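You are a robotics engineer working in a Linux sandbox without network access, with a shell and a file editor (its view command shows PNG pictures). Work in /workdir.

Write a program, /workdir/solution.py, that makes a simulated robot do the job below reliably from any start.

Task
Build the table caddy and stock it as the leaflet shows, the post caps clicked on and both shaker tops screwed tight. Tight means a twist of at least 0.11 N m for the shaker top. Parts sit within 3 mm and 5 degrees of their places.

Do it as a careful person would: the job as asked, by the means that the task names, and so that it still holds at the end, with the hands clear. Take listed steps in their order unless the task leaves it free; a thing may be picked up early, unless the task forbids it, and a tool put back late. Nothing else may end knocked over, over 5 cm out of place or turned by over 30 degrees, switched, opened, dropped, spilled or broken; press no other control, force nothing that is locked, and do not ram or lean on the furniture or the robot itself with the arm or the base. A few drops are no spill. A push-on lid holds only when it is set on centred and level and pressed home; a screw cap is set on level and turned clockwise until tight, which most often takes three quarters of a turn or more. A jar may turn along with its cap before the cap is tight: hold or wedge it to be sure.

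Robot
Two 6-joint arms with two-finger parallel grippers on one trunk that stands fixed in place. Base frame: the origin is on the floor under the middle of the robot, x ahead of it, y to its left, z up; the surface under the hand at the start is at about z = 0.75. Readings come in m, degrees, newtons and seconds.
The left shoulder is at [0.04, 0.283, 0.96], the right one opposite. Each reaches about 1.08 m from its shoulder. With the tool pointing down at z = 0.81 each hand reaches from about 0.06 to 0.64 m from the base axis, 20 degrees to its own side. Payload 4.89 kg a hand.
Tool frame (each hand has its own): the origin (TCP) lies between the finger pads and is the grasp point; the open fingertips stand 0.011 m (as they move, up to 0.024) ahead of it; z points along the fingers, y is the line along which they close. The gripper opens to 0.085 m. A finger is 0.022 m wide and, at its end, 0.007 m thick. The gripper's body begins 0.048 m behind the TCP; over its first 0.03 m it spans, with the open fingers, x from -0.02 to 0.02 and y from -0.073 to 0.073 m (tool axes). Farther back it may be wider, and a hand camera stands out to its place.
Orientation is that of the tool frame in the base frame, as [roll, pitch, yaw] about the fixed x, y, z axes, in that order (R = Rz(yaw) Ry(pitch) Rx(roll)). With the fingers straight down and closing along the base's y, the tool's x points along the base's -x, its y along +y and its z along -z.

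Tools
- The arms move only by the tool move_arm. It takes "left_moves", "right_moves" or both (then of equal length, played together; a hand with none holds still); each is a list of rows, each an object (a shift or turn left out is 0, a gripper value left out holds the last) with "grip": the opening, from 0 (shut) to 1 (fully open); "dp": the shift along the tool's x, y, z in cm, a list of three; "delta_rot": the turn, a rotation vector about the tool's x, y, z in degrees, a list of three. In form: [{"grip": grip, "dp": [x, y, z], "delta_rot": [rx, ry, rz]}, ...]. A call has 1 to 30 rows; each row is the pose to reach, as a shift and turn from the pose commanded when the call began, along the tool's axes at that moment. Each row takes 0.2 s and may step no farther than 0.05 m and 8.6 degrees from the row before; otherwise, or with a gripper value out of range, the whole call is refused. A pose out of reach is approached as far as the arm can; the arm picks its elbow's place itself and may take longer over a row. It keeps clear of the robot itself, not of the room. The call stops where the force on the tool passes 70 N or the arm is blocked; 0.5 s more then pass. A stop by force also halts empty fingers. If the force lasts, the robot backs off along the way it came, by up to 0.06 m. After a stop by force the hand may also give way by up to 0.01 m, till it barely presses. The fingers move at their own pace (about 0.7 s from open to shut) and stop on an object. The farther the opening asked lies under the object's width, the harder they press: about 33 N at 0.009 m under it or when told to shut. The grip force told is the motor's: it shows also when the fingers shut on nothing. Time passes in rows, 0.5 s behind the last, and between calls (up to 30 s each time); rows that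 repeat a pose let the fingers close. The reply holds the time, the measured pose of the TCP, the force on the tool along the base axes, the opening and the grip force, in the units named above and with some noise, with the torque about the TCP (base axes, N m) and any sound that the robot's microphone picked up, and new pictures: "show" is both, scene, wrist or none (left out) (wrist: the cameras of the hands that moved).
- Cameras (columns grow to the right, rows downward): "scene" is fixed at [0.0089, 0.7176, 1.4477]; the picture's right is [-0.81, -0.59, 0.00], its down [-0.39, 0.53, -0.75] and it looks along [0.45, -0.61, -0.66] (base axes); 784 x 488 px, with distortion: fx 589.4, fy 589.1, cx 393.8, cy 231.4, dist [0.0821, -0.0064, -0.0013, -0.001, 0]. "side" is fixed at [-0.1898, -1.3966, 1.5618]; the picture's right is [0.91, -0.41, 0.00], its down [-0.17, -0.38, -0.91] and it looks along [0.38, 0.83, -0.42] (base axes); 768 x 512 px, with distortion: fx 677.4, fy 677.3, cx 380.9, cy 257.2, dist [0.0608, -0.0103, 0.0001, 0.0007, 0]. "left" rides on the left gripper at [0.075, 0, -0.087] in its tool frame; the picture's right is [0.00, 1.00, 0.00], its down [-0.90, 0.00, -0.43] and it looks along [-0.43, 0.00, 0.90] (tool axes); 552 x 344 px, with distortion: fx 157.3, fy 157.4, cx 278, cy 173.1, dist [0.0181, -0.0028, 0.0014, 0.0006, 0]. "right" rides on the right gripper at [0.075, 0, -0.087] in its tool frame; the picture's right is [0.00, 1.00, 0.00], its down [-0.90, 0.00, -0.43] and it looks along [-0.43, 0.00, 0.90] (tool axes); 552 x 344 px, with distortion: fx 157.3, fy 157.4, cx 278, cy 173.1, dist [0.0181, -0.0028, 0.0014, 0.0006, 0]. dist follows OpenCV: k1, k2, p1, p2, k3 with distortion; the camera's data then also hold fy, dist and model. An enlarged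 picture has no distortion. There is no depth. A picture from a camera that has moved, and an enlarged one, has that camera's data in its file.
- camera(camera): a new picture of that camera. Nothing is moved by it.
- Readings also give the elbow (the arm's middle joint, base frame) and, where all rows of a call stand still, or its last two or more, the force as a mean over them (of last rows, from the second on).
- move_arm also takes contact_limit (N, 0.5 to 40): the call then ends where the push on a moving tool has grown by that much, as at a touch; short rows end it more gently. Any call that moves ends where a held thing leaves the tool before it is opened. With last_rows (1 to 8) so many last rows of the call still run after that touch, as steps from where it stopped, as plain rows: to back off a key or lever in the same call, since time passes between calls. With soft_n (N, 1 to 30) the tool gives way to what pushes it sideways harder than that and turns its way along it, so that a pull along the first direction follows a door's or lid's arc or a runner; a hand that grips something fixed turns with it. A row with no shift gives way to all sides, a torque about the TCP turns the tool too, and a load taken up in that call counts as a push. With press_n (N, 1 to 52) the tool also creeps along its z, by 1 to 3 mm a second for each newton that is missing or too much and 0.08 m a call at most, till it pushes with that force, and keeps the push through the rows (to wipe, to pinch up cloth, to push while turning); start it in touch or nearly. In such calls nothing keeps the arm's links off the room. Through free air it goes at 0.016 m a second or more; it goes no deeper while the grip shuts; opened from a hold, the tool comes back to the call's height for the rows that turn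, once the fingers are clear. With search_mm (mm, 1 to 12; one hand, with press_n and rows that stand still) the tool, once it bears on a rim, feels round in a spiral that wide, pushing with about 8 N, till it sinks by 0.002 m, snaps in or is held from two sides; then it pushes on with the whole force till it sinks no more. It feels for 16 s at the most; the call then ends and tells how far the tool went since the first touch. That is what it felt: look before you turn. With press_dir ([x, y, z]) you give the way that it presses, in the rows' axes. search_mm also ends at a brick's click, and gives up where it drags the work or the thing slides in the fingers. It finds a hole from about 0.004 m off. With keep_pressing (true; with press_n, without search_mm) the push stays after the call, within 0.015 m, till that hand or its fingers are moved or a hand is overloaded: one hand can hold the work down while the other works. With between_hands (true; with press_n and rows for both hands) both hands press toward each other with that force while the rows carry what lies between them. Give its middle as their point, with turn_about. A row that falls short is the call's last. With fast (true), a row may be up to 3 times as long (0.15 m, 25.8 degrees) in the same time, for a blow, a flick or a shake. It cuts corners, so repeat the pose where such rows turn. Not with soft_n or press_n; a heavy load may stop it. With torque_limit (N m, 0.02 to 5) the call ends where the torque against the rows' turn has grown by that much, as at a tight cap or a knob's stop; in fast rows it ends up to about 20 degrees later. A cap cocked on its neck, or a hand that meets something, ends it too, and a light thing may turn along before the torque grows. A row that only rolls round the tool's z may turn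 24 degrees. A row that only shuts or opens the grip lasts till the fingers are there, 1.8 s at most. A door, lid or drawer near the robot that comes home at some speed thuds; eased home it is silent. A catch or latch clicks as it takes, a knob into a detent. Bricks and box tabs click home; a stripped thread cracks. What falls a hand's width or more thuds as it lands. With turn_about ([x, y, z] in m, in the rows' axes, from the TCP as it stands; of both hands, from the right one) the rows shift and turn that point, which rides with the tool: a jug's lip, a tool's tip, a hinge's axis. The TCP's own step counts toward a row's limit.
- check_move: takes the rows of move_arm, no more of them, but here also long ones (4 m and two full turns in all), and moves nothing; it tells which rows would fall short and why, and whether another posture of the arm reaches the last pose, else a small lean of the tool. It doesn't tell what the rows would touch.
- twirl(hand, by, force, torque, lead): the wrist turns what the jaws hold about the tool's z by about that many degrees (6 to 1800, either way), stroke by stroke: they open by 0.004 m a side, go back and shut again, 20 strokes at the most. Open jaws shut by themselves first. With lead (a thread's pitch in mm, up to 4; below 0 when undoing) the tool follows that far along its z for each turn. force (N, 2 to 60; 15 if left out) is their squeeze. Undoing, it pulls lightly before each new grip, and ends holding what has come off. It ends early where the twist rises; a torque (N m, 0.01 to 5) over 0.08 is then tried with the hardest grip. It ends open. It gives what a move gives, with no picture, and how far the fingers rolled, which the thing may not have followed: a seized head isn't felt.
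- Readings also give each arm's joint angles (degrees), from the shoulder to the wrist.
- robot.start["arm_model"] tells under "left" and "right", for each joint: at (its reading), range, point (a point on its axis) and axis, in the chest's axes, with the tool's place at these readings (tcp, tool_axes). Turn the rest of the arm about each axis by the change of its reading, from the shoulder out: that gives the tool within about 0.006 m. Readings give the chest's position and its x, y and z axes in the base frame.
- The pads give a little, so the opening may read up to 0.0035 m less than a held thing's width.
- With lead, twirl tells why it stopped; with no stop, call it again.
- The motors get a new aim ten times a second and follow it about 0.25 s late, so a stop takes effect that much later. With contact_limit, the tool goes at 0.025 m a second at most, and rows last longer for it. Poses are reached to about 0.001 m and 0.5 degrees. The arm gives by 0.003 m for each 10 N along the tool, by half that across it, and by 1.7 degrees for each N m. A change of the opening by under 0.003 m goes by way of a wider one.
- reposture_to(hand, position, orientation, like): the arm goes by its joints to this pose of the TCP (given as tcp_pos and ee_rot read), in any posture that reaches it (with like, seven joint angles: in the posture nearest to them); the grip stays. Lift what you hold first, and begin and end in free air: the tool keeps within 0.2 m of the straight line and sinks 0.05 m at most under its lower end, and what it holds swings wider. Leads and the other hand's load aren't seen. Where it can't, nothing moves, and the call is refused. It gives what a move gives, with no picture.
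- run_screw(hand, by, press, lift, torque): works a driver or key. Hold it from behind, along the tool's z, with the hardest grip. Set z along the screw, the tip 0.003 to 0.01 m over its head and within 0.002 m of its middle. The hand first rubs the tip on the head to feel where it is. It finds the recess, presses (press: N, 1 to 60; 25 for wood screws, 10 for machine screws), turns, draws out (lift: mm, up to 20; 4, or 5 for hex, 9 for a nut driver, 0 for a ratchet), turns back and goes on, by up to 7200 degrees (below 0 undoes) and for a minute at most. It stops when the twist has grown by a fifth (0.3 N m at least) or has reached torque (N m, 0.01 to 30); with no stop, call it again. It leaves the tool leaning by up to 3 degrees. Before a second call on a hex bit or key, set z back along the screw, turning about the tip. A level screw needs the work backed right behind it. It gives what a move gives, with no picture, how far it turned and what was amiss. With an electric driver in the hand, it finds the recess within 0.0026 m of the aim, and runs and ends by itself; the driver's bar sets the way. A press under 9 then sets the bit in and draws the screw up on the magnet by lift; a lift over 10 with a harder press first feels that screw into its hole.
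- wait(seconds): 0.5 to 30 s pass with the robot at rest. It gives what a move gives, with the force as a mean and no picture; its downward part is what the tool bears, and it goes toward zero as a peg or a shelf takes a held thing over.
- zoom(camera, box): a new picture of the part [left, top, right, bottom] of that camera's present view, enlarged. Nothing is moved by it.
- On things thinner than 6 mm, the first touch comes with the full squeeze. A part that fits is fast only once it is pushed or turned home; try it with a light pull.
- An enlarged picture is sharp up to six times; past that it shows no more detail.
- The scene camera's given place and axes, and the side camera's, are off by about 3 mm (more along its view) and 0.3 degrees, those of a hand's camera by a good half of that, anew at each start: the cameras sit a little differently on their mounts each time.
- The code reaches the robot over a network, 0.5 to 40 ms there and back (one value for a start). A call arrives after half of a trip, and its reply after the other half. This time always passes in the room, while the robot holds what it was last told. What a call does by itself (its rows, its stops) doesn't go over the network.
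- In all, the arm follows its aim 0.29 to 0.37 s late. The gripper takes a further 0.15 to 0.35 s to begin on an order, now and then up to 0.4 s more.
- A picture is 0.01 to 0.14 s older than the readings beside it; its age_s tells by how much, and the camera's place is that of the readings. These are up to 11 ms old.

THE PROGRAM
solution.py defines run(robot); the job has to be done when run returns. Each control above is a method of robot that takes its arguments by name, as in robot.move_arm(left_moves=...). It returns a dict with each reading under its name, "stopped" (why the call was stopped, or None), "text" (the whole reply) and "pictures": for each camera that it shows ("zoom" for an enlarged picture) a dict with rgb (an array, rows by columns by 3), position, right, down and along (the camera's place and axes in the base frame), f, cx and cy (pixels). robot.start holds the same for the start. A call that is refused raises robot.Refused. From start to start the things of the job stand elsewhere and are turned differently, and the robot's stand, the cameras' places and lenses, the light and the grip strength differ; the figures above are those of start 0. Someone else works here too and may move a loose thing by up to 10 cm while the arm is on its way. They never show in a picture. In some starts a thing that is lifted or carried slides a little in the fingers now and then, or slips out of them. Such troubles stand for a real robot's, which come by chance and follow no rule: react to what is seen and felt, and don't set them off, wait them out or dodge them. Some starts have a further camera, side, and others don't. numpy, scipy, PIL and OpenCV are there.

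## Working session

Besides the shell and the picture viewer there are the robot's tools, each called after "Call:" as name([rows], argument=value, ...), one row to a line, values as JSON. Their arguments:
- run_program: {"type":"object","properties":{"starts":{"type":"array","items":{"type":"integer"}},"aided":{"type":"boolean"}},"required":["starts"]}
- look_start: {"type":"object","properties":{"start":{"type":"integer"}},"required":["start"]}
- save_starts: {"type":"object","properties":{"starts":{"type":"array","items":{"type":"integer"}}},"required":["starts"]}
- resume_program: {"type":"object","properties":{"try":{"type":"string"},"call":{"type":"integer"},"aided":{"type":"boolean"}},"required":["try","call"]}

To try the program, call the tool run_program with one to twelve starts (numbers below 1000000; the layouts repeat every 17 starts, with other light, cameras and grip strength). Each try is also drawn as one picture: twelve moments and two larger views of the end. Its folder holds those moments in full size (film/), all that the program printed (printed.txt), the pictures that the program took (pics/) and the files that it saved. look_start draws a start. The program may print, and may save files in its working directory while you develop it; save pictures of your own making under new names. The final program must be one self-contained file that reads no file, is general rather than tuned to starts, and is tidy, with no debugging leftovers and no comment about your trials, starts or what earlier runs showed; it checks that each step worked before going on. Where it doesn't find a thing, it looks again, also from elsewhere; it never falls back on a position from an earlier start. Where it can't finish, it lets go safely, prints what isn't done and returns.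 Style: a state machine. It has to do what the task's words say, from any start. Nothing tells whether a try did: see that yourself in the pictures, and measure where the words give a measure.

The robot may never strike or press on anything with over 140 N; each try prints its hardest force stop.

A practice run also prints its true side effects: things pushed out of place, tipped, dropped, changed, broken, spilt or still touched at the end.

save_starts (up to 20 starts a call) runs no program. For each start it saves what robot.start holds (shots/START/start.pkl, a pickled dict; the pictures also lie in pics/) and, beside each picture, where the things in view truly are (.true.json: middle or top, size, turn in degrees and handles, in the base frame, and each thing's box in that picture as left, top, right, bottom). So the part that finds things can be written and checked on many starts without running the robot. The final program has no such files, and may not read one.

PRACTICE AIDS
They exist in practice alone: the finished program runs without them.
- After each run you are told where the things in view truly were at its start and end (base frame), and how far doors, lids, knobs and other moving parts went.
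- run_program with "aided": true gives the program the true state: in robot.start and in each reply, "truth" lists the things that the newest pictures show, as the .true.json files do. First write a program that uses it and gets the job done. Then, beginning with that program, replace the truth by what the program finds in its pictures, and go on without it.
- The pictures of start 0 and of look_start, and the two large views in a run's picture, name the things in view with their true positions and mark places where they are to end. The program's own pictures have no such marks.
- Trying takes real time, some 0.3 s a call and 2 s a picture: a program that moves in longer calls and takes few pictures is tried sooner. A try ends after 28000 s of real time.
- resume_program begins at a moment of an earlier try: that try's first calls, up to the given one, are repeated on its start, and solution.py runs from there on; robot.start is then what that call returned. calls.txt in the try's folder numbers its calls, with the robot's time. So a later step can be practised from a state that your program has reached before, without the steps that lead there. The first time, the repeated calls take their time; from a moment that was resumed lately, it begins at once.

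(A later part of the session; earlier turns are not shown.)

```bash
cd /workdir; cat dev/src/80_fitter.py dev/src/90_job.py
```

```text
# ------------------------------------------------------------- fitting the parts

# For each board: the heights over its seat (mm) at which it enters a slot, and by how many degrees it is tipped there.
ENTRIES = {LONG: [(55, 1.2)], END: [(55, 1.2)], HANDLE: [(27.5, 1.2)], DIVIDER: [(55, 1.2), (27.5, 0)]}
# The twist (N m) at which a top counts as tight; the middle of a pot's pocket, and the degrees that the pot can turn in it.
TIGHT_TWIST, POCKET, WEDGED = 0.2, np.array([86.8, 26.8]) * MM, 27


class Fitter(Hands):
    """The joints of the caddy: slots, click caps and threads; and setting right what sits askew."""

    def strain(self, arm):
        """The upward push on a held board and its twist in its own plane, each as a share of what counts as catching."""
        return np.array([arm.force[2] / 2.5, arm.moment @ arm.load.pose[:3, 1] / 0.11])

    def thread(self, arm, tool, level, tip):
        """Lower a board into its slots, tipped so that its ends enter in turn; where it catches, feel round in a spiral.

        Gives the tool pose that fits."""
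        board, lead = tool @ arm.load.held, arm.load.kind.shape.high[0] / MM * math.radians(tip)
        tipped = turned(tool, math.copysign(math.radians(tip), -arm.load.grasp.tool[0, 3]) * board[:3, 1], board[:3, 3])
        height = deepest = level + lead + 1
        if arm.sink_to(moved(tipped, height * MM * Z)):
            calm, catches, centre, aside = self.strain(arm), 0, 0 * X, 0 * X
            while catches < 14:
                height -= 1.1
                arm.inch(moved(tipped, aside + height * MM * Z))
                push, twist = self.strain(arm) - calm
                if max(push, abs(twist)) > 1:
                    if height < deepest - 2:
                        deepest, catches, centre = height, 0, aside
                    height, catches = height + 3, catches + 1
                    aside = centre + at(spin(Z, 137.5 * catches), 0.4 * math.sqrt(catches) * MM * X)
                elif height < level - lead - 4:
                    arm.follow(moved(tool, aside + (height - lead) * MM * Z), rest=0)
                    return moved(tool, aside)
        raise Trouble(f"the {arm.load.kind.name} does not enter its slots")

    def slide_in(self, arm, tool):
        for level, tip in ENTRIES[arm.load.kind]:
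            tool = self.thread(arm, tool, level, tip)
        self.lower(arm, tool, 6)

    def stand_in(self, arm, tool):
        """Stand a pot or a pack in its pocket; where it catches on the rim, try a little to each side."""
        for x, y in ((0, 0), (3, 0), (-3, 0), (0, 2.5), (0, -2.5)):
            aside = self.base.pose[:3, :3] @ (x * MM, y * MM, 0)
            arm.follow(moved(tool, aside + (arm.aim - tool)[2, 3] * Z), rest=0)
            if not arm.ease(moved(tool, aside + 0.02 * Z), 4):
                if arm.sink_to(moved(tool, 3 * MM * Z)):
                    return self.lower(arm, tool)
                break
            arm.follow(moved(arm.aim, 4 * MM * Z), rest=0)
        raise Trouble(f"the {arm.load.kind.name} does not enter its pocket")

    def click_on(self, arm, tool):
        """Press a cap on to its stud till it is heard to snap."""
        if arm.sink_to(moved(tool, 0.011 * Z)):
            for limit in (25, 35):
                heard = len(self.link.heard)
                arm.ease(moved(tool, -0.0004 * limit * Z), limit, step=0.002)
                if any("snap" in sound or "click" in sound for sound in self.link.heard[heard:]):
                    arm.follow(tool)
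                    return
        raise Trouble("the post cap did not click on")

    def free_arc(self, arm, top, seat):
        """The tool pose at which the longest clockwise stroke begins that the hand has room for on a top, and its degrees."""
        grasp = SETTING_GRASPS[TOP][0]
        tools = seat @ spin(Z, np.arange(0, -360, -7.5)) @ grasp.tool
        free = arm.slack(tools) > 3
        if free.any():
            free[free] = self.sweep_gap(hand(grasp.width + 0.007), tools[free], Z, (0, 0.01, 0.04), [top]) > 2.5 * MM
        lengths = [np.argmin(np.append(np.roll(free, -k), False)) for k in range(len(free))]
        return tools[np.argmax(lengths)], min(7.5 * (max(lengths) - 1), 120)

    def settings(self, arm, part, grasp, seat):
        if part.kind is not TOP:
            return super().settings(arm, part, grasp, seat)
        tool, degrees = self.free_arc(arm, part, seat)
        if degrees < 40 or tilt(grasp.tool) < 165 or arm.slack(moved(tool, self.headroom(seat))) < 2:
            return np.zeros((0, 4, 4)), np.zeros(0)
        tool = turned(tool, swing(at(tool @ inv(grasp.tool), Z) - at(tool @ inv(grasp.tool), 0 * Z), Z), tool[:3, 3])
        return moved(tool, seat[:3, 3] - (tool @ inv(grasp.tool))[:3, 3])[None], np.array([150 / degrees])

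    def set_on_neck(self, arm, tool):
        """Rest a top on its pot's neck, and start its thread."""
        if not arm.sink_to(moved(tool, 0.014 * Z)) or not 0.001 < arm.ease(tool, 3, step=0.002) < 0.008:
            raise Trouble("the shaker top does not rest on its pot")
        start = arm.aim
        if self.stroke(arm, 40, -4 * MM * Z, 8):
            arm.follow(start)
            raise Trouble("the shaker top sits cocked on its pot")

    def stroke(self, arm, degrees, push, step):
        """Turn a top clockwise while aiming off by a push.  Tells whether its twist rose to that of a tight one."""
        rows = moved(arm.aim, push) @ spin(Z, np.r_[0, np.arange(0, degrees, step), degrees])
        return not arm.play([*rows, arm.aim @ spin(Z, degrees)], torque_limit=TIGHT_TWIST)

    def regrip(self, arm, tool):
        """Open the fingers round a top, roll the hand to a pose, and close them again."""
        grasp = SETTING_GRASPS[TOP][0]
        roll = arm.side * (arm.posture(arm.aim)[0][5] - arm.posture(tool)[0][5])
        arm.play(list(arm.aim @ spin(Z, np.linspace(0, roll, 2 + int(abs(roll) / 20)))), grasp.width + 0.007)
        if norm((arm.aim - tool)[:3, 3]) > 0.1 * MM:
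            arm.follow(tool)
        arm.grip(0)
        arm.load.grasp = grasp

    def screw_home(self, arm, seat, home):
        """Screw the held top down.  Tells whether it got tight.

        Its pot, slid to the middle of the pocket, turns along till its corners are wedged, and is turned back afterwards."""
        x, y, z = (inv(self.base.pose) @ seat)[:3, 3]
        middle = self.base.pose @ shift(*np.sign((x, y)) * POCKET, z)
        arm.follow(moved(arm.aim, (middle - seat)[:3, 3]), step=0.002)
        start, degrees = self.free_arc(arm, arm.load, middle)
        tight, turned_by = False, 0
        while not tight and turned_by < 1200:
            self.regrip(arm, start)
            tight = self.stroke(arm, degrees, -5 * MM * Z, 8 if turned_by + degrees <= 500 else 3)
            turned_by += degrees
        self.regrip(arm, start @ spin(Z, WEDGED))
        arm.follow(start @ spin(Z, WEDGED / 2), moved(start, (home - start)[:3, 3] * (1, 1, 0)), step=0.002)
        return tight

    def nudge(self, part, seat):
        """Grip a part where it stands in the caddy, and shift it to its seat.  Tells whether the hand could get at it."""
        if plan := self.plan(part, seat):
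            self.seize(plan, part)
            goal = min(seat @ turns(part.kind) @ part.grasp.tool, key=lambda T: angle_between(T, plan.tool))
            goal = moved(goal, (plan.arm.aim - goal)[2, 3] * Z + 0.4 * MM * Z)
            if not plan.arm.ease(goal, 8, step=0.001):
                plan.arm.inch(goal, 1)
                plan.arm.inch(goal, 1)
            self.release(plan.arm)
            self.withdraw(plan.arm)
        return bool(plan)

    def drag(self, pack, seat):
        """Press two fingertips on a pack's top, and slide it to its seat.  Tells whether the hand could get at it."""
        error = inv(seat) @ pack.pose
        outward = 1.5 * MM * np.sign(pack.seat[1, 3]) * Y
        start = pose(error[:3, :3], error[:3, 3] * (1, 0.5, 0) + outward)
        tools = seat @ start @ spin(Z, np.array([90, 270])) @ pinch((0, 0, pack.kind.shape.high[2] / MM), 60, 0).tool
        options = [(arm, tool) for arm in self.handiest(pack.middle) for tool in tools[np.argsort(self.effort(arm, tools))]
                   if min(arm.slack(tool), arm.slack(moved(tool, 0.12 * Z))) > 2
                   and self.sweep_gap(hand(0.06), tool[None], Z, np.arange(0, 0.1, 0.016), [pack])[0] > 0.6 * MM]
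        if not options:
            return False
        arm, tool = options[0]
        self.travel(arm, self.stand_off(hand(0.06), tool, Z, 0.014), 0.06)
        if arm.ease(moved(tool, -2 * MM * Z), 3) < 7 * MM:
            arm.play([arm.aim] * 6, press_n=7)
            way = seat[:3, :3] @ (-error[:3, 3] * (1, 1, 0))
            goal = moved(turned(arm.aim, turn_between(pack.pose, seat) * Z, arm.aim[:3, 3]), way + 1.6 * MM * unit(way))
            arm.follow(goal, step=0.001, rest=2, press_n=7)
            arm.follow(moved(arm.aim, 6 * MM * Z))
        self.withdraw(arm)
        return True


# ---------------------------------------------------------------------- the job

class Job(Fitter):
    """The state machine.  Each state is a method that does its work and returns the next state."""

    MOST_TROUBLES, MOST_FAILURES = 30, 6

    def __init__(self, robot):
        super().__init__(robot)
        self.part = self.seat = None
        self.strays, self.capped = [], []
        self.passed = self.troubles = self.slack_tops = 0

    def run(self):
        state = self.survey
        while state:
            try:
                state = state()
            except Trouble as trouble:
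                print(f"Trouble: {trouble}.")
                self.troubles += 1
                state = None if state == self.stop else self.recover if self.troubles < self.MOST_TROUBLES else self.stop
        self.report()

    def open_seats(self, step):
        filled = [part.seat for part in self.parts] + self.capped
        return [(kind, seat) for kind, seat in step if not any(seat is other for other in filled)]

    def holder(self):
        return next((arm for arm in self.arms if arm.load), None)

    def pot_under(self, seat):
        return min((part for part in self.parts if part.kind in POTS and not part.loose), key=lambda pot: norm((pot.seat - seat)[:3, 3]))

    def target(self):
        """Where the part at hand is to go, in the base frame of the robot; None if it is only to be moved aside."""
        if self.seat is not None and self.part.kind is TOP:
            return self.pot_under(self.seat).pose @ shift(z=TIGHT * MM)
        return None if self.seat is None else self.base.pose @ self.seat

    def survey(self):
        """Find the base, and at first also all else."""
        for arm in self.arms:
            arm.follow(moved(arm.aim, max(1.12 - arm.aim[2, 3], 0) * Z))
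        views, heights = self.find_base()
        if len(self.parts) > 1:
            return self.carry if self.holder() else self.choose
        self.take_stock(views, heights)
        return self.count

    def count(self):
        """Look closely at each loose part, and look again for those that are missing."""
        while suspects := [part for part in self.loose(*KIT) if not part.sure]:
            self.study(min(suspects, key=lambda part: norm(part.middle - self.handiest(part.middle)[0].aim[:3, 3])))
        for kind, number in KIT.items():
            while len(self.loose(kind)) < number:
                self.seek(kind)
        return self.choose

    def choose(self):
        """Pick the next part and its seat, in the order of the leaflet; a step that is complete is inspected first."""
        self.part = self.seat = None
        for number, step in enumerate(STEPS):
            options = [(part, seat) for kind, seat in self.open_seats(step) for part in self.loose(kind) or [self.seek(kind)]]
            if options:
                self.part, self.seat = min(options, key=lambda option: (option[0].failures, tilt(option[0].pose) < 12))
                return self.take
            if number == self.passed:
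                return self.inspect
        return self.stop

    def hindrance(self, part, target):
        """A loose part that leans on this one, or stands where this one is to go."""
        for other in self.loose(*KIT):
            leans = tilt(other.pose) > tilt(part.pose) + 12 and other.gap(part, 0.003) < 0.002
            blocks = target is not None and other.gap(Part(part.kind, target), 0.003) < 0.002
            if other is not part and (leans or blocks):
                return other
        return None

    def take(self):
        """Pick up the part at hand; if something is in the way, that is moved aside first."""
        part = self.part = self.confirm(self.part)
        if part.failures > self.MOST_FAILURES:
            raise Trouble(f"the {part.kind.name} has been tried too often")
        target = self.target()
        hindrance = self.hindrance(part, target)
        if not hindrance and (plan := self.approach(part, target)):
            self.seize(plan, part)
            self.withdraw(plan.arm)
            return self.carry
        part.failures += 1
        if not (hindrance := hindrance or self.blocker(part, target)):
            raise Trouble(f"the hand cannot get at the {part.kind.name}")
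        self.part, self.seat, self.world.wanted = hindrance, None, part
        return self.take

    def carry(self):
        """Bring the part over its seat; if the grasp does not allow that, put it down or hand it over."""
        arm, part, target = self.holder(), self.part, self.target()
        if target is not None and (tool := self.setting(arm, target)) is not None:
            self.hover(arm, tool)
            return self.fit
        self.refit_load(arm)
        part.failures += 1
        for way in self.ways_on(part, target) if part.failures <= self.MOST_FAILURES else []:
            found = way(arm, part.grasp)
            if isinstance(found, tuple):
                self.hand_over(arm, *found)
                return self.carry
            if found is not None:
                self.put_down(arm, found)
                return self.choose
        raise Trouble(f"the {part.kind.name} cannot be brought to its place")

    def fit(self):
        """Measure the part in the fingers, and join it to the caddy."""
        arm, part = self.holder(), self.part
        watcher = None
        if part.kind in (*BOARDS, *PACKS) or part.failures or not self.still_there(arm, self.base, self.target()[:3, 3], 0.1):
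            watcher = self.watch(part, apply(self.base.pose, [(a * POST[0] * MM, b * POST[1] * MM, STUD * MM) for a, b in CORNERS]))
        if watcher:
            self.refit_base(self.caddy_views(watcher))
        self.refit_load(arm, watcher)
        if part.kind is TOP:
            pot = self.pot_under(self.seat)
            self.examine(pot, [self.peek(looker, pot.middle + 0.02 * Z, 0.045) for looker in (arm, watcher) if looker])
        target = self.target()
        tool = self.setting(arm, target)
        if tool is None or angle_between(tool, arm.aim) > 20:
            return self.carry
        arm.follow(moved(tool, (arm.aim - tool)[2, 3] * Z))
        if part.kind in BOARDS:
            self.slide_in(arm, tool)
        elif part.kind is CAP:
            self.click_on(arm, tool)
        elif part.kind is TOP:
            self.set_on_neck(arm, tool)
        else:
            self.stand_in(arm, tool)
        part.seat, part.failures = self.seat, 0
        if part.kind is TOP:
            return self.screw
        self.release(arm).pose = target
        self.withdraw(arm)
        return self.choose

    def screw(self):
        """Screw a top tight.  From then on, the pot and its top are one part."""
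        arm, pot = self.holder(), self.pot_under(self.seat)
        self.slack_tops += 1
        self.slack_tops -= self.screw_home(arm, self.target(), self.base.pose @ self.seat)
        self.release(arm)
        self.withdraw(arm)
        pot.kind, pot.pose, pot.failures = SHAKER, self.base.pose @ pot.seat, 0
        self.parts.remove(self.part)
        self.capped.append(self.seat)
        return self.choose

    def askew(self, part, millimetres=2, degrees=3):
        """Whether a part that has play in the caddy is off its seat by more than so much."""
        error = inv(self.base.pose @ part.seat) @ part.pose
        shifted = part.kind in (*POTS, *PACKS) and norm(error[:2, 3]) > millimetres * MM
        return shifted or (part.kind in (DIVIDER, *POTS, *PACKS) and abs(heading(error)) > degrees)

    def inspect(self):
        """Look at what the last step has fitted.  Lids were checked by sound and twist; here it is what they may have shifted."""
        kinds = [kind for kind, _ in STEPS[self.passed]]
        kinds = {CAP: [DIVIDER], TOP: [SHAKER], WAD: PACKS}.get(kinds[0], kinds)
        parts = [part for part in self.parts if part.seat is not None and part.kind in kinds]
        views = self.view_caddy([part for part in parts if part.kind not in BOARDS])
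        for part in parts:
            if not (self.examine(part, views) or part.kind is SHAKER or self.found_seated(part)):
                raise Trouble(f"the {part.kind.name} is not on its seat")
        self.strays = [part for part in parts if self.askew(part) and part.failures < 4]
        if self.strays:
            return self.adjust
        self.passed += 1
        return self.choose

    def adjust(self):
        """Set right the parts that the inspection found askew."""
        for part in self.strays:
            part.failures += 1
            if not (self.drag if part.kind in PACKS else self.nudge)(part, self.base.pose @ part.seat):
                part.failures = 4
        return self.inspect

    def recover(self):
        """Get both hands clear, and put in doubt what was believed of the part at hand."""
        for arm in self.arms:
            if arm.load and not arm.load.loose:
                self.release(arm)
            arm.grip(0 if arm.load else min(arm.width + 0.006, OPEN))
            self.withdraw(arm)
        if self.part:
            self.part.failures += 1
            self.part.sure = bool(self.holder())
            if self.part.failures > self.MOST_FAILURES:
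                return self.stop
        if not self.base.sure:
            return self.survey
        if self.holder():
            return self.carry
        return self.take if self.part in self.parts and self.part.loose else self.choose

    def stop(self):
        """Put down whatever is held, and draw both hands clear."""
        for arm in self.arms:
            if arm.load:
                tool = self.resting(arm.load, level(arm.load.kind.shape, arm.load.pose))(arm, arm.load.grasp)
                if tool is not None:
                    self.hover(arm, tool)
                arm.ease(moved(arm.aim, (TABLE - arm.load.hull[:, 2].min() - 0.003) * Z), 3)
                self.release(arm)
            self.withdraw(arm)
        for arm in self.arms:
            self.park(arm)

    def report(self):
        undone = [f"a {kind.name} is not fitted" for step in STEPS for kind, _ in self.open_seats(step)]
        undone += ["a shaker top is not tight"] * self.slack_tops
        undone += [f"a {part.kind.name} may be askew" for part in self.parts if part.seat is not None and self.askew(part, 3, 5)]
        print("Not done: " + "; ".join(undone) + "." if undone else "The caddy is built and stocked.")


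def run(robot):
    Job(robot).run()
```

```bash
cd /workdir; cat dev/src/60_world.py dev/src/65_moves.py
```

```text
# ------------------------------------------------------- the model of the table

class Part:
    """A thing on the table: where it is believed to be, whether that is sure, how it is held, and on which seat it sits."""

    def __init__(self, kind, T):
        self.kind, self.pose, self.sure, self.grasp, self.seat, self.failures = kind, T, False, None, None, 0

    @property
    def loose(self):
        return self.seat is None and self.kind not in FLAT

    @property
    def held(self):
        return inv(self.grasp.tool)

    @property
    def middle(self):
        return at(self.pose, self.kind.shape.middle)

    @property
    def hull(self):
        return apply(self.pose, self.kind.shape.hull)

    def gap(self, other, limit):
        return self.kind.shape.gap(other.kind.shape, (inv(self.pose) @ other.pose)[None], limit)[0]


def footprint(points, margin):
    """The cells of GRID that lie under the points' convex hull, grown by a margin (or shrunk, if that is negative)."""
    mask = np.zeros(GRID.shape[:2], np.uint8)
    cv2.fillConvexPoly(mask, cv2.convexHull(np.column_stack(cells(points)[::-1]).astype(np.int32)), 1)
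    outside, inside = (cv2.distanceTransform(image, cv2.DIST_L2, 5) * CELL for image in (1 - mask, mask))
    return outside - inside <= margin


class World:
    """The parts, the clutter around them and the two arms; it tells how much room a move has."""

    LAYERS = 84

    def __init__(self, arms):
        self.arms, self.parts, self.heights, self.clutter = arms, [], np.zeros(GRID.shape[:2]), None
        self.table, self.wanted = np.zeros(GRID.shape[:2], bool), None
        self.note_relief()

    def other(self, arm):
        return self.arms[arm is self.arms[0]]

    def shapes(self, *ignore):
        return [(part.kind.shape, part.pose) for part in self.parts if part not in ignore]

    def note_relief(self, heights=np.nan):
        """Whatever rises from the table is clutter, unless a known part accounts for it.  Where things stand, there is table."""
        self.heights = np.where(np.isnan(heights), self.heights, heights)
        clutter = self.heights.copy()
        for part in self.parts:
            if part.sure or part.kind in (MAT, EMPTY_RACK):
                self.table[cells(part.hull)] = True
            if part.kind is not MAT:
                own = footprint(part.hull, 0.02) & (self.heights < part.hull[:, 2].max() - TABLE + 0.03)
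                clutter[own] = 0
                self.heights[own & part.sure] = 0
        clutter = ndimage.grey_opening(np.where(clutter > 0.018, clutter, 0), 3)
        if not np.array_equal(clutter, self.clutter):
            leaflet = np.maximum.accumulate((clutter > 0.15) & (GRID[..., 0] > 0.62))
            filled = np.arange(self.LAYERS) * CELL < np.maximum(clutter, 0.25 * leaflet)[..., None]
            filled[0, 0, 0] = True
            self.table |= (clutter > 0) & (np.abs(GRID[..., 0] - 0.68) < 0.12)
            self.clutter, self.room = clutter, (ndimage.distance_transform_edt(~filled) * CELL - CELL / 2).astype(np.float32)

    def free_spots(self, part):
        """Some level places for the part, first those that have room all round, suit both arms and are far from a wanted part."""
        radius, levels = norm(part.kind.shape.high[:2]), np.zeros(GRID.shape[:2])
        free, vacant = footprint(GRID[self.table], -radius - 0.01), self.room[..., 0] > 0.01
        for thing in self.parts:
            if thing.kind is MAT:
                inside = footprint(thing.hull, -radius - 0.004)
                free &= inside | ~footprint(thing.hull, radius + 0.008)
                levels[inside] = MAT_TOP
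            elif thing is not part:
                vacant &= ~footprint(thing.hull, 0)
        room = ndimage.distance_transform_edt(vacant) * CELL - radius
        usable, chosen = free & (room > 0.012), []
        spots = (GRID + levels[..., None] * Z)[usable]
        costs = norm(spots - (0.46, 0, TABLE)) - 4 * np.minimum(room[usable], 0.07)
        if self.wanted not in (None, part):
            costs -= 6 * np.minimum(norm(spots - self.wanted.middle), radius + 0.13)
        spots = spots[np.argsort(costs)]
        while len(spots) and len(chosen) < 8:
            chosen.append(spots[0])
            spots = spots[norm(spots - spots[0]) > 0.06]
        return chosen

    def room_at(self, points):
        """The distance of points from the table and the clutter."""
        above = points[..., 2] - TABLE
        layer = np.clip(np.round(above / CELL).astype(int), 0, self.LAYERS - 1)
        return np.minimum(above, self.room[(*cells(points), layer)] + np.maximum(above - self.LAYERS * CELL, 0))

    def gap(self, body, poses, ignore=(), limit=0.03):
        """For each tool pose, the least gap between the body and the things on the table, up to a limit."""
        gaps = np.full(len(poses), limit)
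        for shape, offset in body:
            placed = poses @ offset
            gaps = np.minimum(gaps, self.room_at(apply(placed, np.vstack([shape.probes[::5], shape.hull]))).min(-1))
            for obstacle, T in self.shapes(*ignore):
                gaps = np.minimum(gaps, obstacle.gap(shape, inv(T) @ placed, limit))
        return gaps

    def elbow_room(self, arm, body, poses, other_pose=None, limit=0.04):
        """For each tool pose, the least gap to the other arm, and from this arm's limbs to the clutter."""
        other = self.other(arm)
        there = other.aim if other_pose is None else other_pose
        mine, theirs = arm.limbs(poses), other.limbs(there)
        gaps = np.minimum(norm(mine[:, :, None] - theirs).min((1, 2)) - 2 * LIMB, self.room_at(mine).min(1) - LIMB)
        for shape, offset in body:
            gaps = np.minimum(gaps, shape.nearest(apply(inv(poses @ offset), theirs), LIMB + limit) - LIMB)
        for obstacle, T in other.body():
            gaps = np.minimum(gaps, obstacle.nearest((mine - (there @ T)[:3, 3]) @ (there @ T)[:3, :3], LIMB + limit) - LIMB)
            for shape, offset in body:
                gaps = np.minimum(gaps, obstacle.gap(shape, inv(there @ T) @ poses @ offset, limit))
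        return gaps

    def route(self, arm, goal, width=None):
        """Legs that take the arm to the goal: up, across clear of everything, and down.  None if there is no way."""
        start, body, loads = arm.aim, arm.body(max(arm.width, width or 0)), [a.load for a in self.arms]
        ends = np.minimum(self.gap(body, np.stack([start, goal]), loads), self.elbow_room(arm, body, np.stack([start, goal])))
        if ends[1] < 3 * MM:
            return None
        for margin, detour in itertools.product((0.028, 0.012), (False, True)):
            for height in [0, *np.arange(0.88, 1.2, 0.04)]:
                up, over = (moved(T, Z * max(height - T[2, 3], 0)) for T in (start, goal))
                vias = [pose(arm.rest[:3, :3], [*arm.rest[:2, 3], max(up[2, 3], over[2, 3])])] * detour
                across = [arm.arc(A, B) for A, B in itertools.pairwise([up, *vias, over])]
                legs = [(arm.arc(start, up), min(ends[0], margin) - 2 * MM), (np.concatenate(across), margin),
                        (arm.arc(over, goal), min(ends[1], margin) - 2 * MM)]
                if (all(arm.slack(leg).min() > min(0, arm.slack(start)) - 0.01 for leg, _ in legs)
                        and all(self.gap(body, leg, loads).min() > least for leg, least in legs)
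                        and all(self.elbow_room(arm, body, leg).min() > least for leg, least in legs)):
                    return [legs[0][0]] * int(up[2, 3] > start[2, 3]) + across + [legs[2][0]] * int(over[2, 3] > goal[2, 3])
        return None


# ------------------------------------------------------------ moving and looking

def bearings(elevations, every=30):
    """Unit vectors all round, at the given elevations (degrees)."""
    return np.array([at(spin(Z, azimuth) @ spin(Y, -elevation), X) for elevation in elevations for azimuth in range(0, 360, every)])


OVERHEAD, ASLANT = bearings((78, 64)), bearings((55, 42), 15)


class Body:
    """The robot's two arms and cameras, moved with regard to the model of the table."""

    def __init__(self, robot):
        self.link = Link(robot)
        self.arms = self.left, self.right = Arm(self.link, "left"), Arm(self.link, "right")
        self.world = World(self.arms)

    def handiest(self, point):
        """The two arms, first the one on the side of the point."""
        return self.arms if point[1] > 0.03 else self.arms[::-1]

    def travel(self, arm, goal, width=None, rest=1):
        """Take the arm to a pose through free air; the other arm makes way if it must."""
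        legs, other = self.world.route(arm, goal, width), self.world.other(arm)
        if legs is None and not other.load:
            self.park(other)
            legs = self.world.route(arm, goal, width)
        if legs is None:
            raise Trouble(f"the {arm.name} arm found no way")
        if not arm.follow(*legs, width=width, rest=rest):
            raise Trouble(f"the {arm.name} arm was stopped on its way")

    def park(self, arm):
        if not arm.parked:
            legs = self.world.route(arm, arm.parking)
            if legs is None or not arm.follow(*legs, rest=0):
                raise Trouble(f"the {arm.name} arm cannot get out of the way")

    def zoom(self, arm, box):
        picture = self.link.call("zoom", camera=arm.name, box=[float(edge) for edge in box])["pictures"]["zoom"]
        other = self.world.other(arm)
        screens = [(hand(arm.width)[0][0], arm.tcp), *((shape, other.tcp @ T) for shape, T in hand(other.width))]
        return View(picture, arm.camera, arm.tcp, screens)

    def peek(self, arm, point, radius):
        """An enlarged picture of a ball about a point, from where the hand is."""
        local = at(inv(arm.tcp @ CAMERA), point)
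        ray = local[:2] / local[2]
        half = FRAME / 2 / np.clip(FRAME[1] / 2 * local[2] / (FOCAL * radius * math.hypot(1, ray[1])), 1, 6)
        centre = np.clip(FOCAL * ray * (1 + 0.018 * ray @ ray) + FRAME / 2 + (2, 1), half, FRAME - half)
        return self.zoom(arm, [*(centre - half), *(centre + half)])

    def stations(self, arm, point, radius, directions, distances, leans=(0, 25)):
        """Reachable tool poses from which the camera has the ball about a point in the free part of its picture."""
        directions, distances = np.asarray(directions), np.asarray(distances, float)
        eyes = (point + distances[:, None, None] * directions).reshape(-1, 1, 1, 3)
        tips = unit(np.cross(-Z, point - eyes)) * np.radians(leans)[:, None, None]
        R = rotation(tips.reshape(-1, 3)).reshape(len(eyes), -1, 1, 3, 3) @ (spin(Z, np.arange(0, 360, 15)) @ DOWN)[:, :3, :3]
        sight = ((point - eyes)[..., None, :] @ R)[..., 0, :]
        ahead, aside = (np.degrees(np.arctan2(sight[..., k], sight[..., 2])) for k in (0, 1))
        spread = np.degrees(np.arctan(radius / sight[..., 2]))
        poses = pose(R, eyes - R @ CAMERA[:3, 3])[(np.abs(ahead + 3) < np.maximum(24 - spread, 6)) & (np.abs(aside) < 60 - spread)]
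        return poses[arm.slack(poses) > 4]

    def effort(self, arm, poses):
        """About how many rows it takes to get to each pose."""
        roll = np.abs(arm.posture(poses)[0][..., 5] - arm.posture(arm.aim)[0][5])
        lean = np.degrees(norm(swing(arm.aim[:3, 2], poses[..., :3, 2])))
        return np.maximum(norm(poses[..., :3, 3] - arm.aim[:3, 3]) / 0.045, (roll + lean) / 8) + 40 / np.clip(arm.slack(poses), 2, 20)

    def has_room(self, arm, T, margin=0.029):
        """Whether the arm can stand at a pose.  The other arm makes way if it is free, and needs room to go down if not."""
        other, body = self.world.other(arm), arm.body()
        theirs = [other.aim, moved(other.aim, -0.1 * Z)] if other.load else [other.parking]
        return (self.world.gap(body, T[None], [a.load for a in self.arms])[0] > margin
                and all(self.world.elbow_room(arm, body, T[None], there)[0] > margin for there in theirs))

    def in_sight(self, eye, points, ignore=()):
        """The share of the points that nothing hides from the eye."""
        rays = points[:, None] + np.linspace(0.12, 1, 25)[:, None] * (eye - points)[:, None]
        hidden = self.world.room_at(rays).min(1) < 0
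        for shape, T in self.world.shapes(*ignore):
            if norm(at(T, shape.middle) - rays).min() < shape.reach + 0.01:
                hidden |= shape.hides(at(inv(T), eye), apply(inv(T), points))
        for arm in self.arms:
            if norm(at(arm.aim, CAMERA[:3, 3]) - eye) > 0.01 and arm.load:
                for shape, T in hand(arm.width):
                    hidden |= shape.hides(at(inv(arm.aim @ T), eye), apply(inv(arm.aim @ T), points))
        return 1 - hidden.mean()

    def go_to_see(self, points, radius, directions, distances, ignore=()):
        """Bring a free hand's camera to the handiest place from which the points are in plain sight.  Gives its arm, if any."""
        middle, found = (points.min(0) + points.max(0)) / 2, []
        for arm in self.handiest(middle):
            if arm.load or max((entry[0] for entry in found), default=0) > 0.7:
                continue
            poses, tried = self.stations(arm, middle, radius, directions, distances), []
            for T in poses[np.argsort(self.effort(arm, poses) + 0.1 * (180 - tilt(poses)))][:400]:
                eye = at(T, CAMERA[:3, 3])
                if all(norm(eye - other) > MM for other in tried) and self.has_room(arm, T):
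                    tried.append(eye)
                    found.append((self.in_sight(eye, points, ignore), arm, T))
                    if found[-1][0] > 0.9 or len(tried) > 20:
                        break
        for _, arm, T in sorted(found, key=lambda entry: -entry[0])[:4]:
            try:
                self.travel(arm, T, rest=2)
                return arm
            except Trouble:
                pass
        return None

    def posts(self, arm, base):
        """Close pictures of those posts of the base that the camera has in its field."""
        points = apply(base.pose, np.array([(a * POST[0], b * POST[1], 60) for a, b in CORNERS]) * MM)
        local = apply(inv(arm.tcp @ CAMERA), points)
        inside = np.all(np.abs(local[:, :2]) * FOCAL < local[:, 2:] * (FRAME / 2 - 10), 1)
        return [self.peek(arm, point, 0.03) for point in points[inside]]

    def calibrate(self, base):
        """Find how both cameras sit on their mounts, and the base's exact place, from widely differing views of its posts."""
        views = []
        for arm in self.arms[::-1]:
            poses = self.stations(arm, at(base.pose, 0.07 * Z), 0.03, bearings((60,)), (0.23, 0.27, 0.45), (0, 30))
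            poses = poses[arm.slack(poses) > 8]
            looks = np.hstack([5 * at(poses, CAMERA[:3, 3]), poses[:, :3, 0], poses[:, :3, 2]])
            novelty, taken = 9 - 0.01 * self.effort(arm, poses), 0
            while taken < 5 and novelty.max() > 0:
                k = novelty.argmax()
                novelty[k] = 0
                if self.has_room(arm, poses[k]):
                    self.travel(arm, poses[k], rest=2)
                    views += self.posts(arm, base)
                    novelty, taken = np.minimum(novelty, norm(looks - looks[k])), taken + 1
        return fit(BASE.shape, base.pose, views, freedom((3, 3, 0.3), (0.01, 0.01, 2)), self.world.shapes(base),
                   (20, 14, 10, 6, 4, 3, 3), [arm.camera for arm in self.arms])
```

```bash
cd /workdir; cat dev/src/67_finder.py dev/src/50_arm.py
```

```text
# ------------------------------------------------------ keeping track of the parts

KIT = {CARTON: 1, WAD: 1, CHILLI: 1, PICKS: 1, SALT: 1, PEPPER: 1, TOP: 2, CAP: 4}
SWEEPS = (0.53, 0.4, 0.66)


class Finder(Body):
    """Finding the parts, and measuring how they lie: on the table, in the hand and in the caddy."""

    def __init__(self, robot):
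        super().__init__(robot)
        self.base = Part(BASE, spin(Z, -90))
        self.parts = self.world.parts
        self.parts.append(self.base)

    def loose(self, *kinds):
        return [part for part in self.parts if part.loose and part.kind in kinds]

    def screens(self, part):
        """What may hide a part: all others but those that are merely suspected."""
        return self.world.shapes(part, *(other for other in self.loose(*KIT) if not other.sure))

    def sweep(self, x, y=None):
        """Look down from a row of places across the whole table, or about y.  Gives the pictures and the relief."""
        rows = [(arm, 0.04 + arm.side * np.arange(-0.04, 0.61, 0.08)) for arm in self.arms]
        if y is not None:
            rows = [(self.handiest((x, y))[0], y + np.arange(-0.2, 0.21, 0.08))]
        sweeps = []
        for arm, ys in rows:
            self.park(self.world.other(arm))
            R = (spin(Z, 90 * arm.side) @ DOWN)[:3, :3]
            poses = pose(R, np.outer(ys, Y) + (x, 0, 1.24) - R @ CAMERA[:3, 3])
            sweeps.append([])
            for T in poses[arm.slack(poses) > 2]:
                self.travel(arm, T, rest=2)
                sweeps[-1].append(self.zoom(arm, (140, 0, 416, 172)))
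            if y is None:
                arm.camera.cast = np.median(np.vstack([view.hues[::4, 150:400:4, :2] for view in sweeps[-1]]), (0, 1))
        heights = relief(sweeps)
        self.world.note_relief(heights)
        return sum(sweeps, []), heights

    def move_caddy(self, T):
        """Take the base to be at a new pose, with all that sits on it."""
        change, self.base.pose = T @ inv(self.base.pose), T
        for part in self.parts:
            if part.seat is not None:
                part.pose = change @ part.pose

    def find_base(self):
        """Sweep the table till the base is found.  Gives the last sweep."""
        before = self.base.pose
        for x in SWEEPS:
            views, heights = self.sweep(x)
            for _, T in detect(BASE, views, heights, [], 2):
                self.move_caddy(min(T, T @ spin(Z, 180), key=lambda S: angle_between(S, before)))
                self.world.note_relief()
                result = self.calibrate(self.base)
                if result.support > 0.35:
                    self.move_caddy(result.pose)
                    self.base.sure = True
                    return views, heights
        raise Trouble("the base is not to be seen")

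    def take_stock(self, views, heights):
        """Put on the model what a sweep shows of the rack, the mat and the loose parts."""
        for kind, tries in ((FULL_RACK, 3), (MAT, 1)):
            for _, T in detect(kind, views, heights, [], tries)[:1]:
                T = fit(kind.shape, T, facing(views, T[:3, 3], 6), freedom((4, 4, 0.3), (0.01, 0.01, 2)), (), (6, 4, 3, 2)).pose
                self.parts += [Part(MAT, T)] if kind is MAT else [Part(EMPTY_RACK, T), *(Part(board, T @ seat(x, y, 8)) for board, x, y in RACK)]
        for kind, count in KIT.items():
            taken = [(part.kind.shape, part.pose) for part in self.parts if part.loose]
            self.parts += [Part(kind, T) for _, T in detect(kind, views, heights, taken, count + 4)[:count]]
        self.world.note_relief()

    def study(self, part):
        """Look closely at a loose part from two sides.  If it is not there, it is struck from the model."""
        kind, views = part.kind, []
        radius = max(0.05, kind.shape.reach * (0.75 if kind in BOARDS else 1) + 0.012)
        points = apply(part.pose, kind.inside[:8]) * (1, 1, 0) + part.hull[:, 2].max() * Z
        for side in (1, -1):
            if kind in BOARDS and tilt(part.pose) < 45:
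                directions = [way for way in bearings((62,), 15) if side * way @ part.pose[:3, 1] > 0.35]
            else:
                directions = [way for way in OVERHEAD if all(way @ unit(view.eye - part.middle) < 0.92 for view in views)]
            arm = self.go_to_see(points, radius, directions, (0.26, 0.33), [part])
            views += [self.peek(arm, part.middle, radius)] if arm else []
        if views:
            result = identify(kind, part.pose, views, self.screens(part))
            part.pose = result.pose
            rivals = [other for other in self.parts if other is not part and other.kind not in FLAT and other.gap(part, MM) < -5 * MM]
            part.sure = (result.support > 0.42 and result.count > 30 and not any(other.sure for other in rivals)
                         and (kind in BOARDS or colouring(kind, part.pose, views) > 0.25))
        for phantom in rivals if part.sure else [part]:
            self.parts.remove(phantom)
        self.world.note_relief()
        return part.sure

    def seek(self, kind, near=None):
        """Sweep the table, first near a point, till a further part of the kind is found and confirmed."""
        rows, misses = [(x, None) for x in SWEEPS], []
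        if near is not None:
            rows.insert(0, (np.clip(near[0], *SWEEPS[1:]), np.clip(near[1], -0.4, 0.4)))
        for row in rows:
            views, heights = self.sweep(*row)
            taken = [(part.kind.shape, part.pose) for part in self.parts if part.kind not in FLAT and (part.sure or part.kind is kind)]
            suspects = [Part(kind, T) for _, T in detect(kind, views, heights, taken, 9)]
            for part in [part for part in suspects if all(norm(part.middle - miss) > 0.015 for miss in misses)][:3]:
                misses.append(part.middle)
                self.parts.append(part)
                if self.study(part):
                    return part
        raise Trouble(f"a {kind.name} is not to be found")

    def confirm(self, part):
        """The part, measured afresh if there is any doubt; or another of its kind, if it has gone."""
        if part.sure or self.study(part):
            return part
        found = self.seek(part.kind, part.middle)
        found.failures = part.failures
        return found

    def still_there(self, arm, part, point, radius=0.05):
        """Whether a last look, from where the hand is, shows the part's edges near a point where they are expected."""
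        view = self.peek(arm, point, radius)
        result = fit(part.kind.shape, part.pose, [view], freedom((2, 2, 0.1), (0.1, 0.1, 2)), self.screens(part), (10, 6, 4, 3))
        return result.count < 12 or (result.support > 0.3 and norm(at(result.pose @ inv(part.pose), point) - point) < 2.5 * MM)

    def caddy_views(self, arm):
        return [self.peek(arm, at(self.base.pose, (x, 0, 0.055)), 0.095) for x in (-0.065, 0.065)]

    def refit_base(self, views):
        result = fit(BASE.shape, self.base.pose, views, freedom((2, 2, 0.05), (0.01, 0.01, 1)), self.screens(self.base), (12, 8, 5, 3, 3))
        if result.support < 0.25:
            self.base.sure = False
            raise Trouble("the base is not where it was")
        self.move_caddy(result.pose)

    def refit_load(self, arm, watcher=None):
        """Measure how the load sits in the fingers, by the hand's own camera and by that of a watching arm."""
        part = arm.load
        shape, lookers = part.kind.shape, [looker for looker in (arm, watcher) if looker]
        views = [self.peek(looker, part.middle, shape.reach + 0.012) for looker in lookers]
        free = freedom((3, 0.3, 3), (0.2, 3, 0.2), arm.tcp)
        starts = [part.pose, breed(part.kind, part.pose[None], views, 2 * free, resting=False)[1]]
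        result = best_fit(shape, starts, views, free, self.screens(part), (14, 8, 5, 3))
        if result.support > 0.3:
            part.pose, part.grasp = result.pose, part.grasp._replace(tool=inv(result.pose) @ arm.tcp)

    def watch(self, part, also=np.zeros((0, 3))):
        """Bring the free hand's camera to where it sees a face of the held part, and some further points.  Gives its arm, if any."""
        points = np.vstack([apply(part.pose, part.kind.inside[:8]), also])
        directions = ASLANT[np.abs(ASLANT @ part.pose[:3, 1]) > 0.35]
        return self.go_to_see(points, 0.09, directions, (0.32, 0.42), [part, self.base])

    def view_caddy(self, parts):
        """Pictures of the caddy and close ones of some parts in it, from both sides of its handle.  The base is measured afresh."""
        views, close, all_round = [], [], np.vstack([bearings((66,), 15), bearings((55,), 15)])
        for side in (1, -1):
            points = apply(self.base.pose, [(x, side * 0.03, 0.09) for x in (-0.1, -0.075, 0.075, 0.1)])
            directions = all_round[side * all_round @ self.base.pose[:3, 1] > 0.25]
            if arm := self.go_to_see(points, 0.09, directions, (0.3, 0.38), [part for part in self.parts if not part.loose]):
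                views += self.caddy_views(arm)
                close += [self.peek(arm, part.middle + 0.02 * Z, part.kind.shape.reach) for part in parts]
        self.refit_base(views)
        return close or views

    def examine(self, part, views):
        """Measure a part in the caddy.  Tells whether it is there at all."""
        nominal = self.base.pose @ part.seat
        starts, reaches = [nominal], (7, 5, 3, 2)
        if part.kind in POTS:
            starts, reaches = nominal @ spin(Z, np.array([0, -7, 7, -14, 14, -21, 21, -28, 28])), (15, 9, 5, 3, 2)
        elif part.kind in PACKS:
            starts, reaches = [nominal @ shift(x * MM, y * MM) for x, y in ((0, 0), (4, 0), (-4, 0), (0, 4), (0, -4))], (9, 5, 3, 2)
        elif part.kind is DIVIDER:
            starts = nominal @ spin(Z, np.array([0, -7, 7]))
        result = best_fit(part.kind.shape, starts, views, freedom((2, 2, 0.3), (0.05, 0.05, 3), nominal), self.screens(part), reaches)
        if result.count > 20:
            part.pose = result.pose
        return result.count <= 20 or result.support > 0.3

    def found_seated(self, part):
        """Whether a close look shows a part in its place in the caddy after all; if not, it counts as loose again."""
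        seat, part.seat, part.sure = part.seat, None, False
        if self.study(part) and norm((part.pose - self.base.pose @ seat)[:3, 3]) < 0.009 and tilt(part.pose) < 5:
            part.seat = seat
            part.pose = min(part.pose @ turns(part.kind), key=lambda T: angle_between(T, self.base.pose @ seat))
        return part.seat is not None

# ---------------------------------------------------------------------- arms

OPEN = 0.085
LIMB = 0.065


def fingertip(width):
    """How far the fingertips stand ahead of the TCP at this opening."""
    return np.sqrt(0.0575 ** 2 - (0.037 - (0.0854 - width) / 2) ** 2) - 0.033


@functools.cache
def finger_shape(opening):
    """The two fingers at an opening in whole millimetres."""
    shape, inner, tip = Shape(), opening / 2, fingertip(opening * MM) / MM
    for side in (-1, 1):
        for half, thick, near, far in [(11, 7.5, 0, 5), (11, 10.5, 5, 7.5), (11, 13.5, 7.5, 37), (14, 18, 37, 40.5), (15.5, 34, 40.5, 58)]:
            shape.block((-half, side * inner, tip - near), (half, side * (inner + thick), tip - far))
        shape.block((-19.5, side * (inner - 3), tip - 44), (19.5, side * (inner + 14), -50))
        shape.block((-11.5, side * inner, tip - 58), (11.5, side * min(inner + 44, 73), -55))
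    return shape.finish()


def palm_shape():
    """The gripper's body, with the camera and its bracket."""
    shape = Shape(8)
    for low, high in [((-20, -50, -48), (20, 50, -100)), ((-11.5, -73, -55), (11.5, 73, -95)), ((-57, -17, -85), (-31, 17, -125)),
                      ((62, -15, -85), (98, 15, -118)), ((30, -10, -100), (80, 10, -150))]:
        shape.block(low, high)
    shape.cylinder(39, -230, -88)
    return shape.finish()


PALM = palm_shape()


def hand(width):
    """The hand at an opening, as (shape, pose in the tool frame) pairs."""
    return [(finger_shape(int(round(width / MM))), np.eye(4)), (PALM, np.eye(4))]


class Arm:
    """One arm: its kinematics, and moves along paths given in the base frame."""

    LIMITS = np.array([(-120, 120), (-38, 100), (18, 156), (-50, 255), (28, 152), (-170, 170)])
    SCATTER = np.diag([1.0 * MM] * 3 + [0.0026] * 3) ** 2

    def __init__(self, link, name):
        self.link, self.name, self.side = link, name, 1 if name == "left" else -1
        model = link.readings["arm_model"][name]
        points, axis = np.array(model["point"]) + link.readings["chest position"], np.array(model["axis"][1])
        self.shoulder = points[0]
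        self.upper, self.fore = (norm(np.cross(points[b] - points[a], axis)) for a, b in ((1, 3), (3, 4)))
        self.offset = (points[5] - points[0]) @ axis
        self.knuckle = norm((points[6] - points[5])[:2])
        self.tool = points[5, 2] - link.readings[name + "_tcp_pos"][2]
        self.aim, self.doubt = self.tcp, 0.1 * self.SCATTER
        self.rest = moved(DOWN, (0.42, 0.3 * self.side, 1.1))
        self.parking = moved(DOWN, (0.38, 0.55 * self.side, 1.1))
        self.camera = Camera()
        self.load = None

    def reading(self, what):
        return np.array(self.link.readings[f"{self.name}_{what}"], float)

    @property
    def tcp(self):
        return pose(Rotation.from_euler("xyz", self.reading("ee_rot"), degrees=True).as_matrix(), self.reading("tcp_pos"))

    @property
    def width(self):
        return float(self.reading("gripper_width"))

    @property
    def force(self):
        return self.reading("contact_force")

    @property
    def moment(self):
        return self.reading("moment")

    @property
    def parked(self):
        return norm((self.aim - self.parking)[:3, 3]) < 0.02

    def posture(self, T):
        """Joint angles (degrees) for tool poses, and the bends of the arm from shoulder to wrist."""
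        z = T[..., :3, 2]
        wrist = T[..., :3, 3] - self.tool * z
        out = wrist - self.shoulder
        swivel = np.arctan2(out[..., 1], out[..., 0]) - np.arcsin(np.clip(self.offset / norm(out[..., :2]), -1, 1))
        ahead = np.stack([np.cos(swivel), np.sin(swivel), 0 * swivel], -1)
        across = np.cross(Z, ahead)
        link = unit(np.cross(z, across))
        r, h = np.sum((out - self.knuckle * link) * ahead, -1), (out - self.knuckle * link)[..., 2]
        bend = np.arccos(np.clip((r * r + h * h - self.upper ** 2 - self.fore ** 2) / (2 * self.upper * self.fore), -1, 1))
        lean = np.arctan2(r, h) - np.arctan2(self.fore * np.sin(bend), self.upper + self.fore * np.cos(bend))
        pitch = lean + bend + np.arctan2(link[..., 2], np.sum(link * ahead, -1))
        splay = math.pi / 2 + self.side * np.arcsin(np.clip(np.sum(z * across, -1), -1, 1))
        back = -T[..., :3, 0]
        roll = self.side * np.arctan2(-np.sum(np.cross(link, back) * z, -1), np.sum(link * back, -1))
        elbow = self.shoulder + self.upper * (np.sin(lean)[..., None] * ahead + np.cos(lean)[..., None] * Z)
        inner = wrist - self.knuckle * link
        aside = self.offset * across
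        chain = np.stack([self.shoulder + aside, elbow + aside, elbow, inner - aside, inner, wrist], -2)
        return np.degrees(np.stack([-self.side * swivel, lean, bend, pitch, splay, roll], -1)), chain

    def slack(self, T):
        """Degrees to the nearest joint limit; below 0 where a pose is out of reach or near the trunk."""
        joints, chain = self.posture(T)
        slack = np.minimum(joints - self.LIMITS[:, 0], self.LIMITS[:, 1] - joints).min(-1)
        wrist = chain[..., 4:, :]
        return np.where(np.all(wrist[..., 0] > np.where(wrist[..., 2] < 1.1, 0.165, 0.11), -1), slack, -1)

    def limbs(self, T):
        """The centres of spheres of radius LIMB that cover the arm from shoulder to wrist."""
        chain, marks = self.posture(T)[1], np.r_[np.linspace(0, 1, 7), 1.5, np.linspace(2, 3, 7), 3.5, 4, 4.5, 5]
        first = np.minimum(marks.astype(int), 4)
        return chain[..., first, :] + (marks - first)[:, None] * (chain[..., first + 1, :] - chain[..., first, :])

    def body(self, width=None):
        """The hand and what it holds, as (shape, pose in the tool frame) pairs."""
        return hand(self.width if width is None else width) + ([(self.load.kind.shape, self.load.held)] if self.load else [])

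    def arc(self, A, B):
        """Poses along the straight line from A to B, turning the way that the wrist allows."""
        ends = self.posture(np.stack([A, B]))[0][:, 5]
        tip = swing(A[:3, 2], B[:3, 2])
        count = 1 + int(max(norm(B[:3, 3] - A[:3, 3]) / 0.015, abs(ends[1] - ends[0]) / 4, norm(tip) / 0.05))
        share = np.arange(1, count + 1)[:, None] / count
        path = pose(rotation(share * tip) @ A[:3, :3], A[:3, 3] + share * (B[:3, 3] - A[:3, 3]))
        roll = ends[0] + share[:, 0] * (ends[1] - ends[0])
        return path @ spin(Z, self.side * (self.posture(path)[0][:, 5] - roll))

    def _rows(self, path, step):
        """The poses of a path, respaced to rows of at most step metres and 8 degrees."""
        path = np.concatenate([[self.aim], path])
        cost = np.maximum(norm(np.diff(path[:, :3, 3], axis=0)) / step, angle_between(path[:-1], path[1:]) / 8)
        marks = np.concatenate([[0], np.cumsum(cost + 1e-9)])
        places = np.interp(np.linspace(0, marks[-1], 1 + math.ceil(marks[-1]))[1:], marks, np.arange(len(path)))
        starts = np.minimum(places.astype(int), len(path) - 2)
        return [blend(path[k], path[k + 1], place - k) for k, place in zip(starts, places)]

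    def row(self, T):
        local = inv(self.aim) @ T
        return {"dp": list(local[:3, 3] * 100), "delta_rot": list(np.degrees(turn_between(np.eye(4), local)))}

    def play(self, poses, width=None, **options):
        """One row for each pose.  Tells whether the move ran to its end."""
        while poses:
            count = max(1, np.argmax(np.append(angle_between(self.aim, np.array(poses[:30])) > 170, True)))
            part, poses, before = poses[:count], poses[count:], self.aim
            rows = [self.row(T) for T in part]
            if width is not None:
                rows[0]["grip"] = float(np.clip(width / OPEN, 0, 1))
            reply = self.link.call("move_arm", **{self.name + "_moves": rows}, **options)
            self.aim = trued(part[-1])
            pressing = "press_n" in options
            short = not pressing and (norm((self.tcp - self.aim)[:3, 3]) > 0.012 or angle_between(self.tcp, self.aim) > 4)
            if reply["stopped"] or pressing or short:
                self.aim, self.doubt = self.tcp, self.SCATTER
            elif norm((self.aim - before)[:3, 3]) > 0.015 and norm(self.force) < 4:
                self._track((self.aim - before)[:3, 3])
            if self.load:
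                self.load.pose = self.tcp @ self.load.held
                if self.width < self.load.grasp.width - 4 * MM:
                    raise Trouble(f"the {self.drop().kind.name} slipped out of the fingers")
            if reply["stopped"] or short:
                return False
        return True

    def _track(self, way):
        """Rows count from the commanded pose, which no reading gives: a Kalman filter follows it by where the tool arrives."""
        carry = np.eye(6)
        carry[:3, 3:] = np.cross(way, np.eye(3))
        doubt = carry @ self.doubt @ carry.T + 0.01 * self.SCATTER
        gain = doubt @ np.linalg.inv(doubt + self.SCATTER)
        error = gain @ np.r_[(self.tcp - self.aim)[:3, 3], turn_between(self.aim, self.tcp)]
        self.aim, self.doubt = moved(turned(self.aim, error[3:], self.aim[:3, 3]), error[:3]), doubt - gain @ doubt

    def follow(self, *legs, width=None, step=0.045, rest=1, **options):
        """Move along the legs (poses, or stacks of poses), with a short pause between them."""
        poses, start = [], self.aim
        for leg in legs:
            poses += poses[-1:] + self._rows(np.reshape(leg, (-1, 4, 4)), step)
            self.aim = poses[-1]
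        self.aim = start
        return self.play(poses + poses[-1:] * rest, width, **options)

    def ease(self, goal, limit, step=0.004):
        """Move straight to a pose, stopping at a touch.  Gives the distance by which that fell short."""
        return 0.0 if self.follow(goal, step=step, rest=0, contact_limit=limit) else norm((self.tcp - goal)[:3, 3])

    def inch(self, T, rows=3):
        """A small step, with a steady reading at its end.  The joints stick, so the next step makes up for part of the miss."""
        self.play([T] * rows)
        self.aim, self.doubt = blend(self.aim, self.tcp, 0.45), self.SCATTER

    def sink_to(self, goal):
        """Come down to a pose slowly and exactly.  Tells whether the way was free."""
        if self.ease(moved(goal, 3.3 * MM * Z), 4):
            return False
        for above, rows in ((2.2, 1), (1.1, 1), (0, 3)):
            self.inch(moved(goal, above * MM * Z), rows)
        return True

    def grip(self, width):
        self.play([self.aim], width)
        return self.width

    def drop(self):
        """Note that the hand no longer holds its load."""
        part, self.load = self.load, None
        part.sure = False
        return part


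class Link:
    """The calls to the robot, with the newest readings and what was heard."""

    def __init__(self, robot):
        self.robot, self.readings, self.heard = robot, dict(robot.start), []

    def call(self, name, **arguments):
        reply = getattr(self.robot, name)(**arguments)
        self.readings.update(reply)
        self.heard += [line for line in reply["text"].splitlines() if line.startswith("heard")]
        return reply
```

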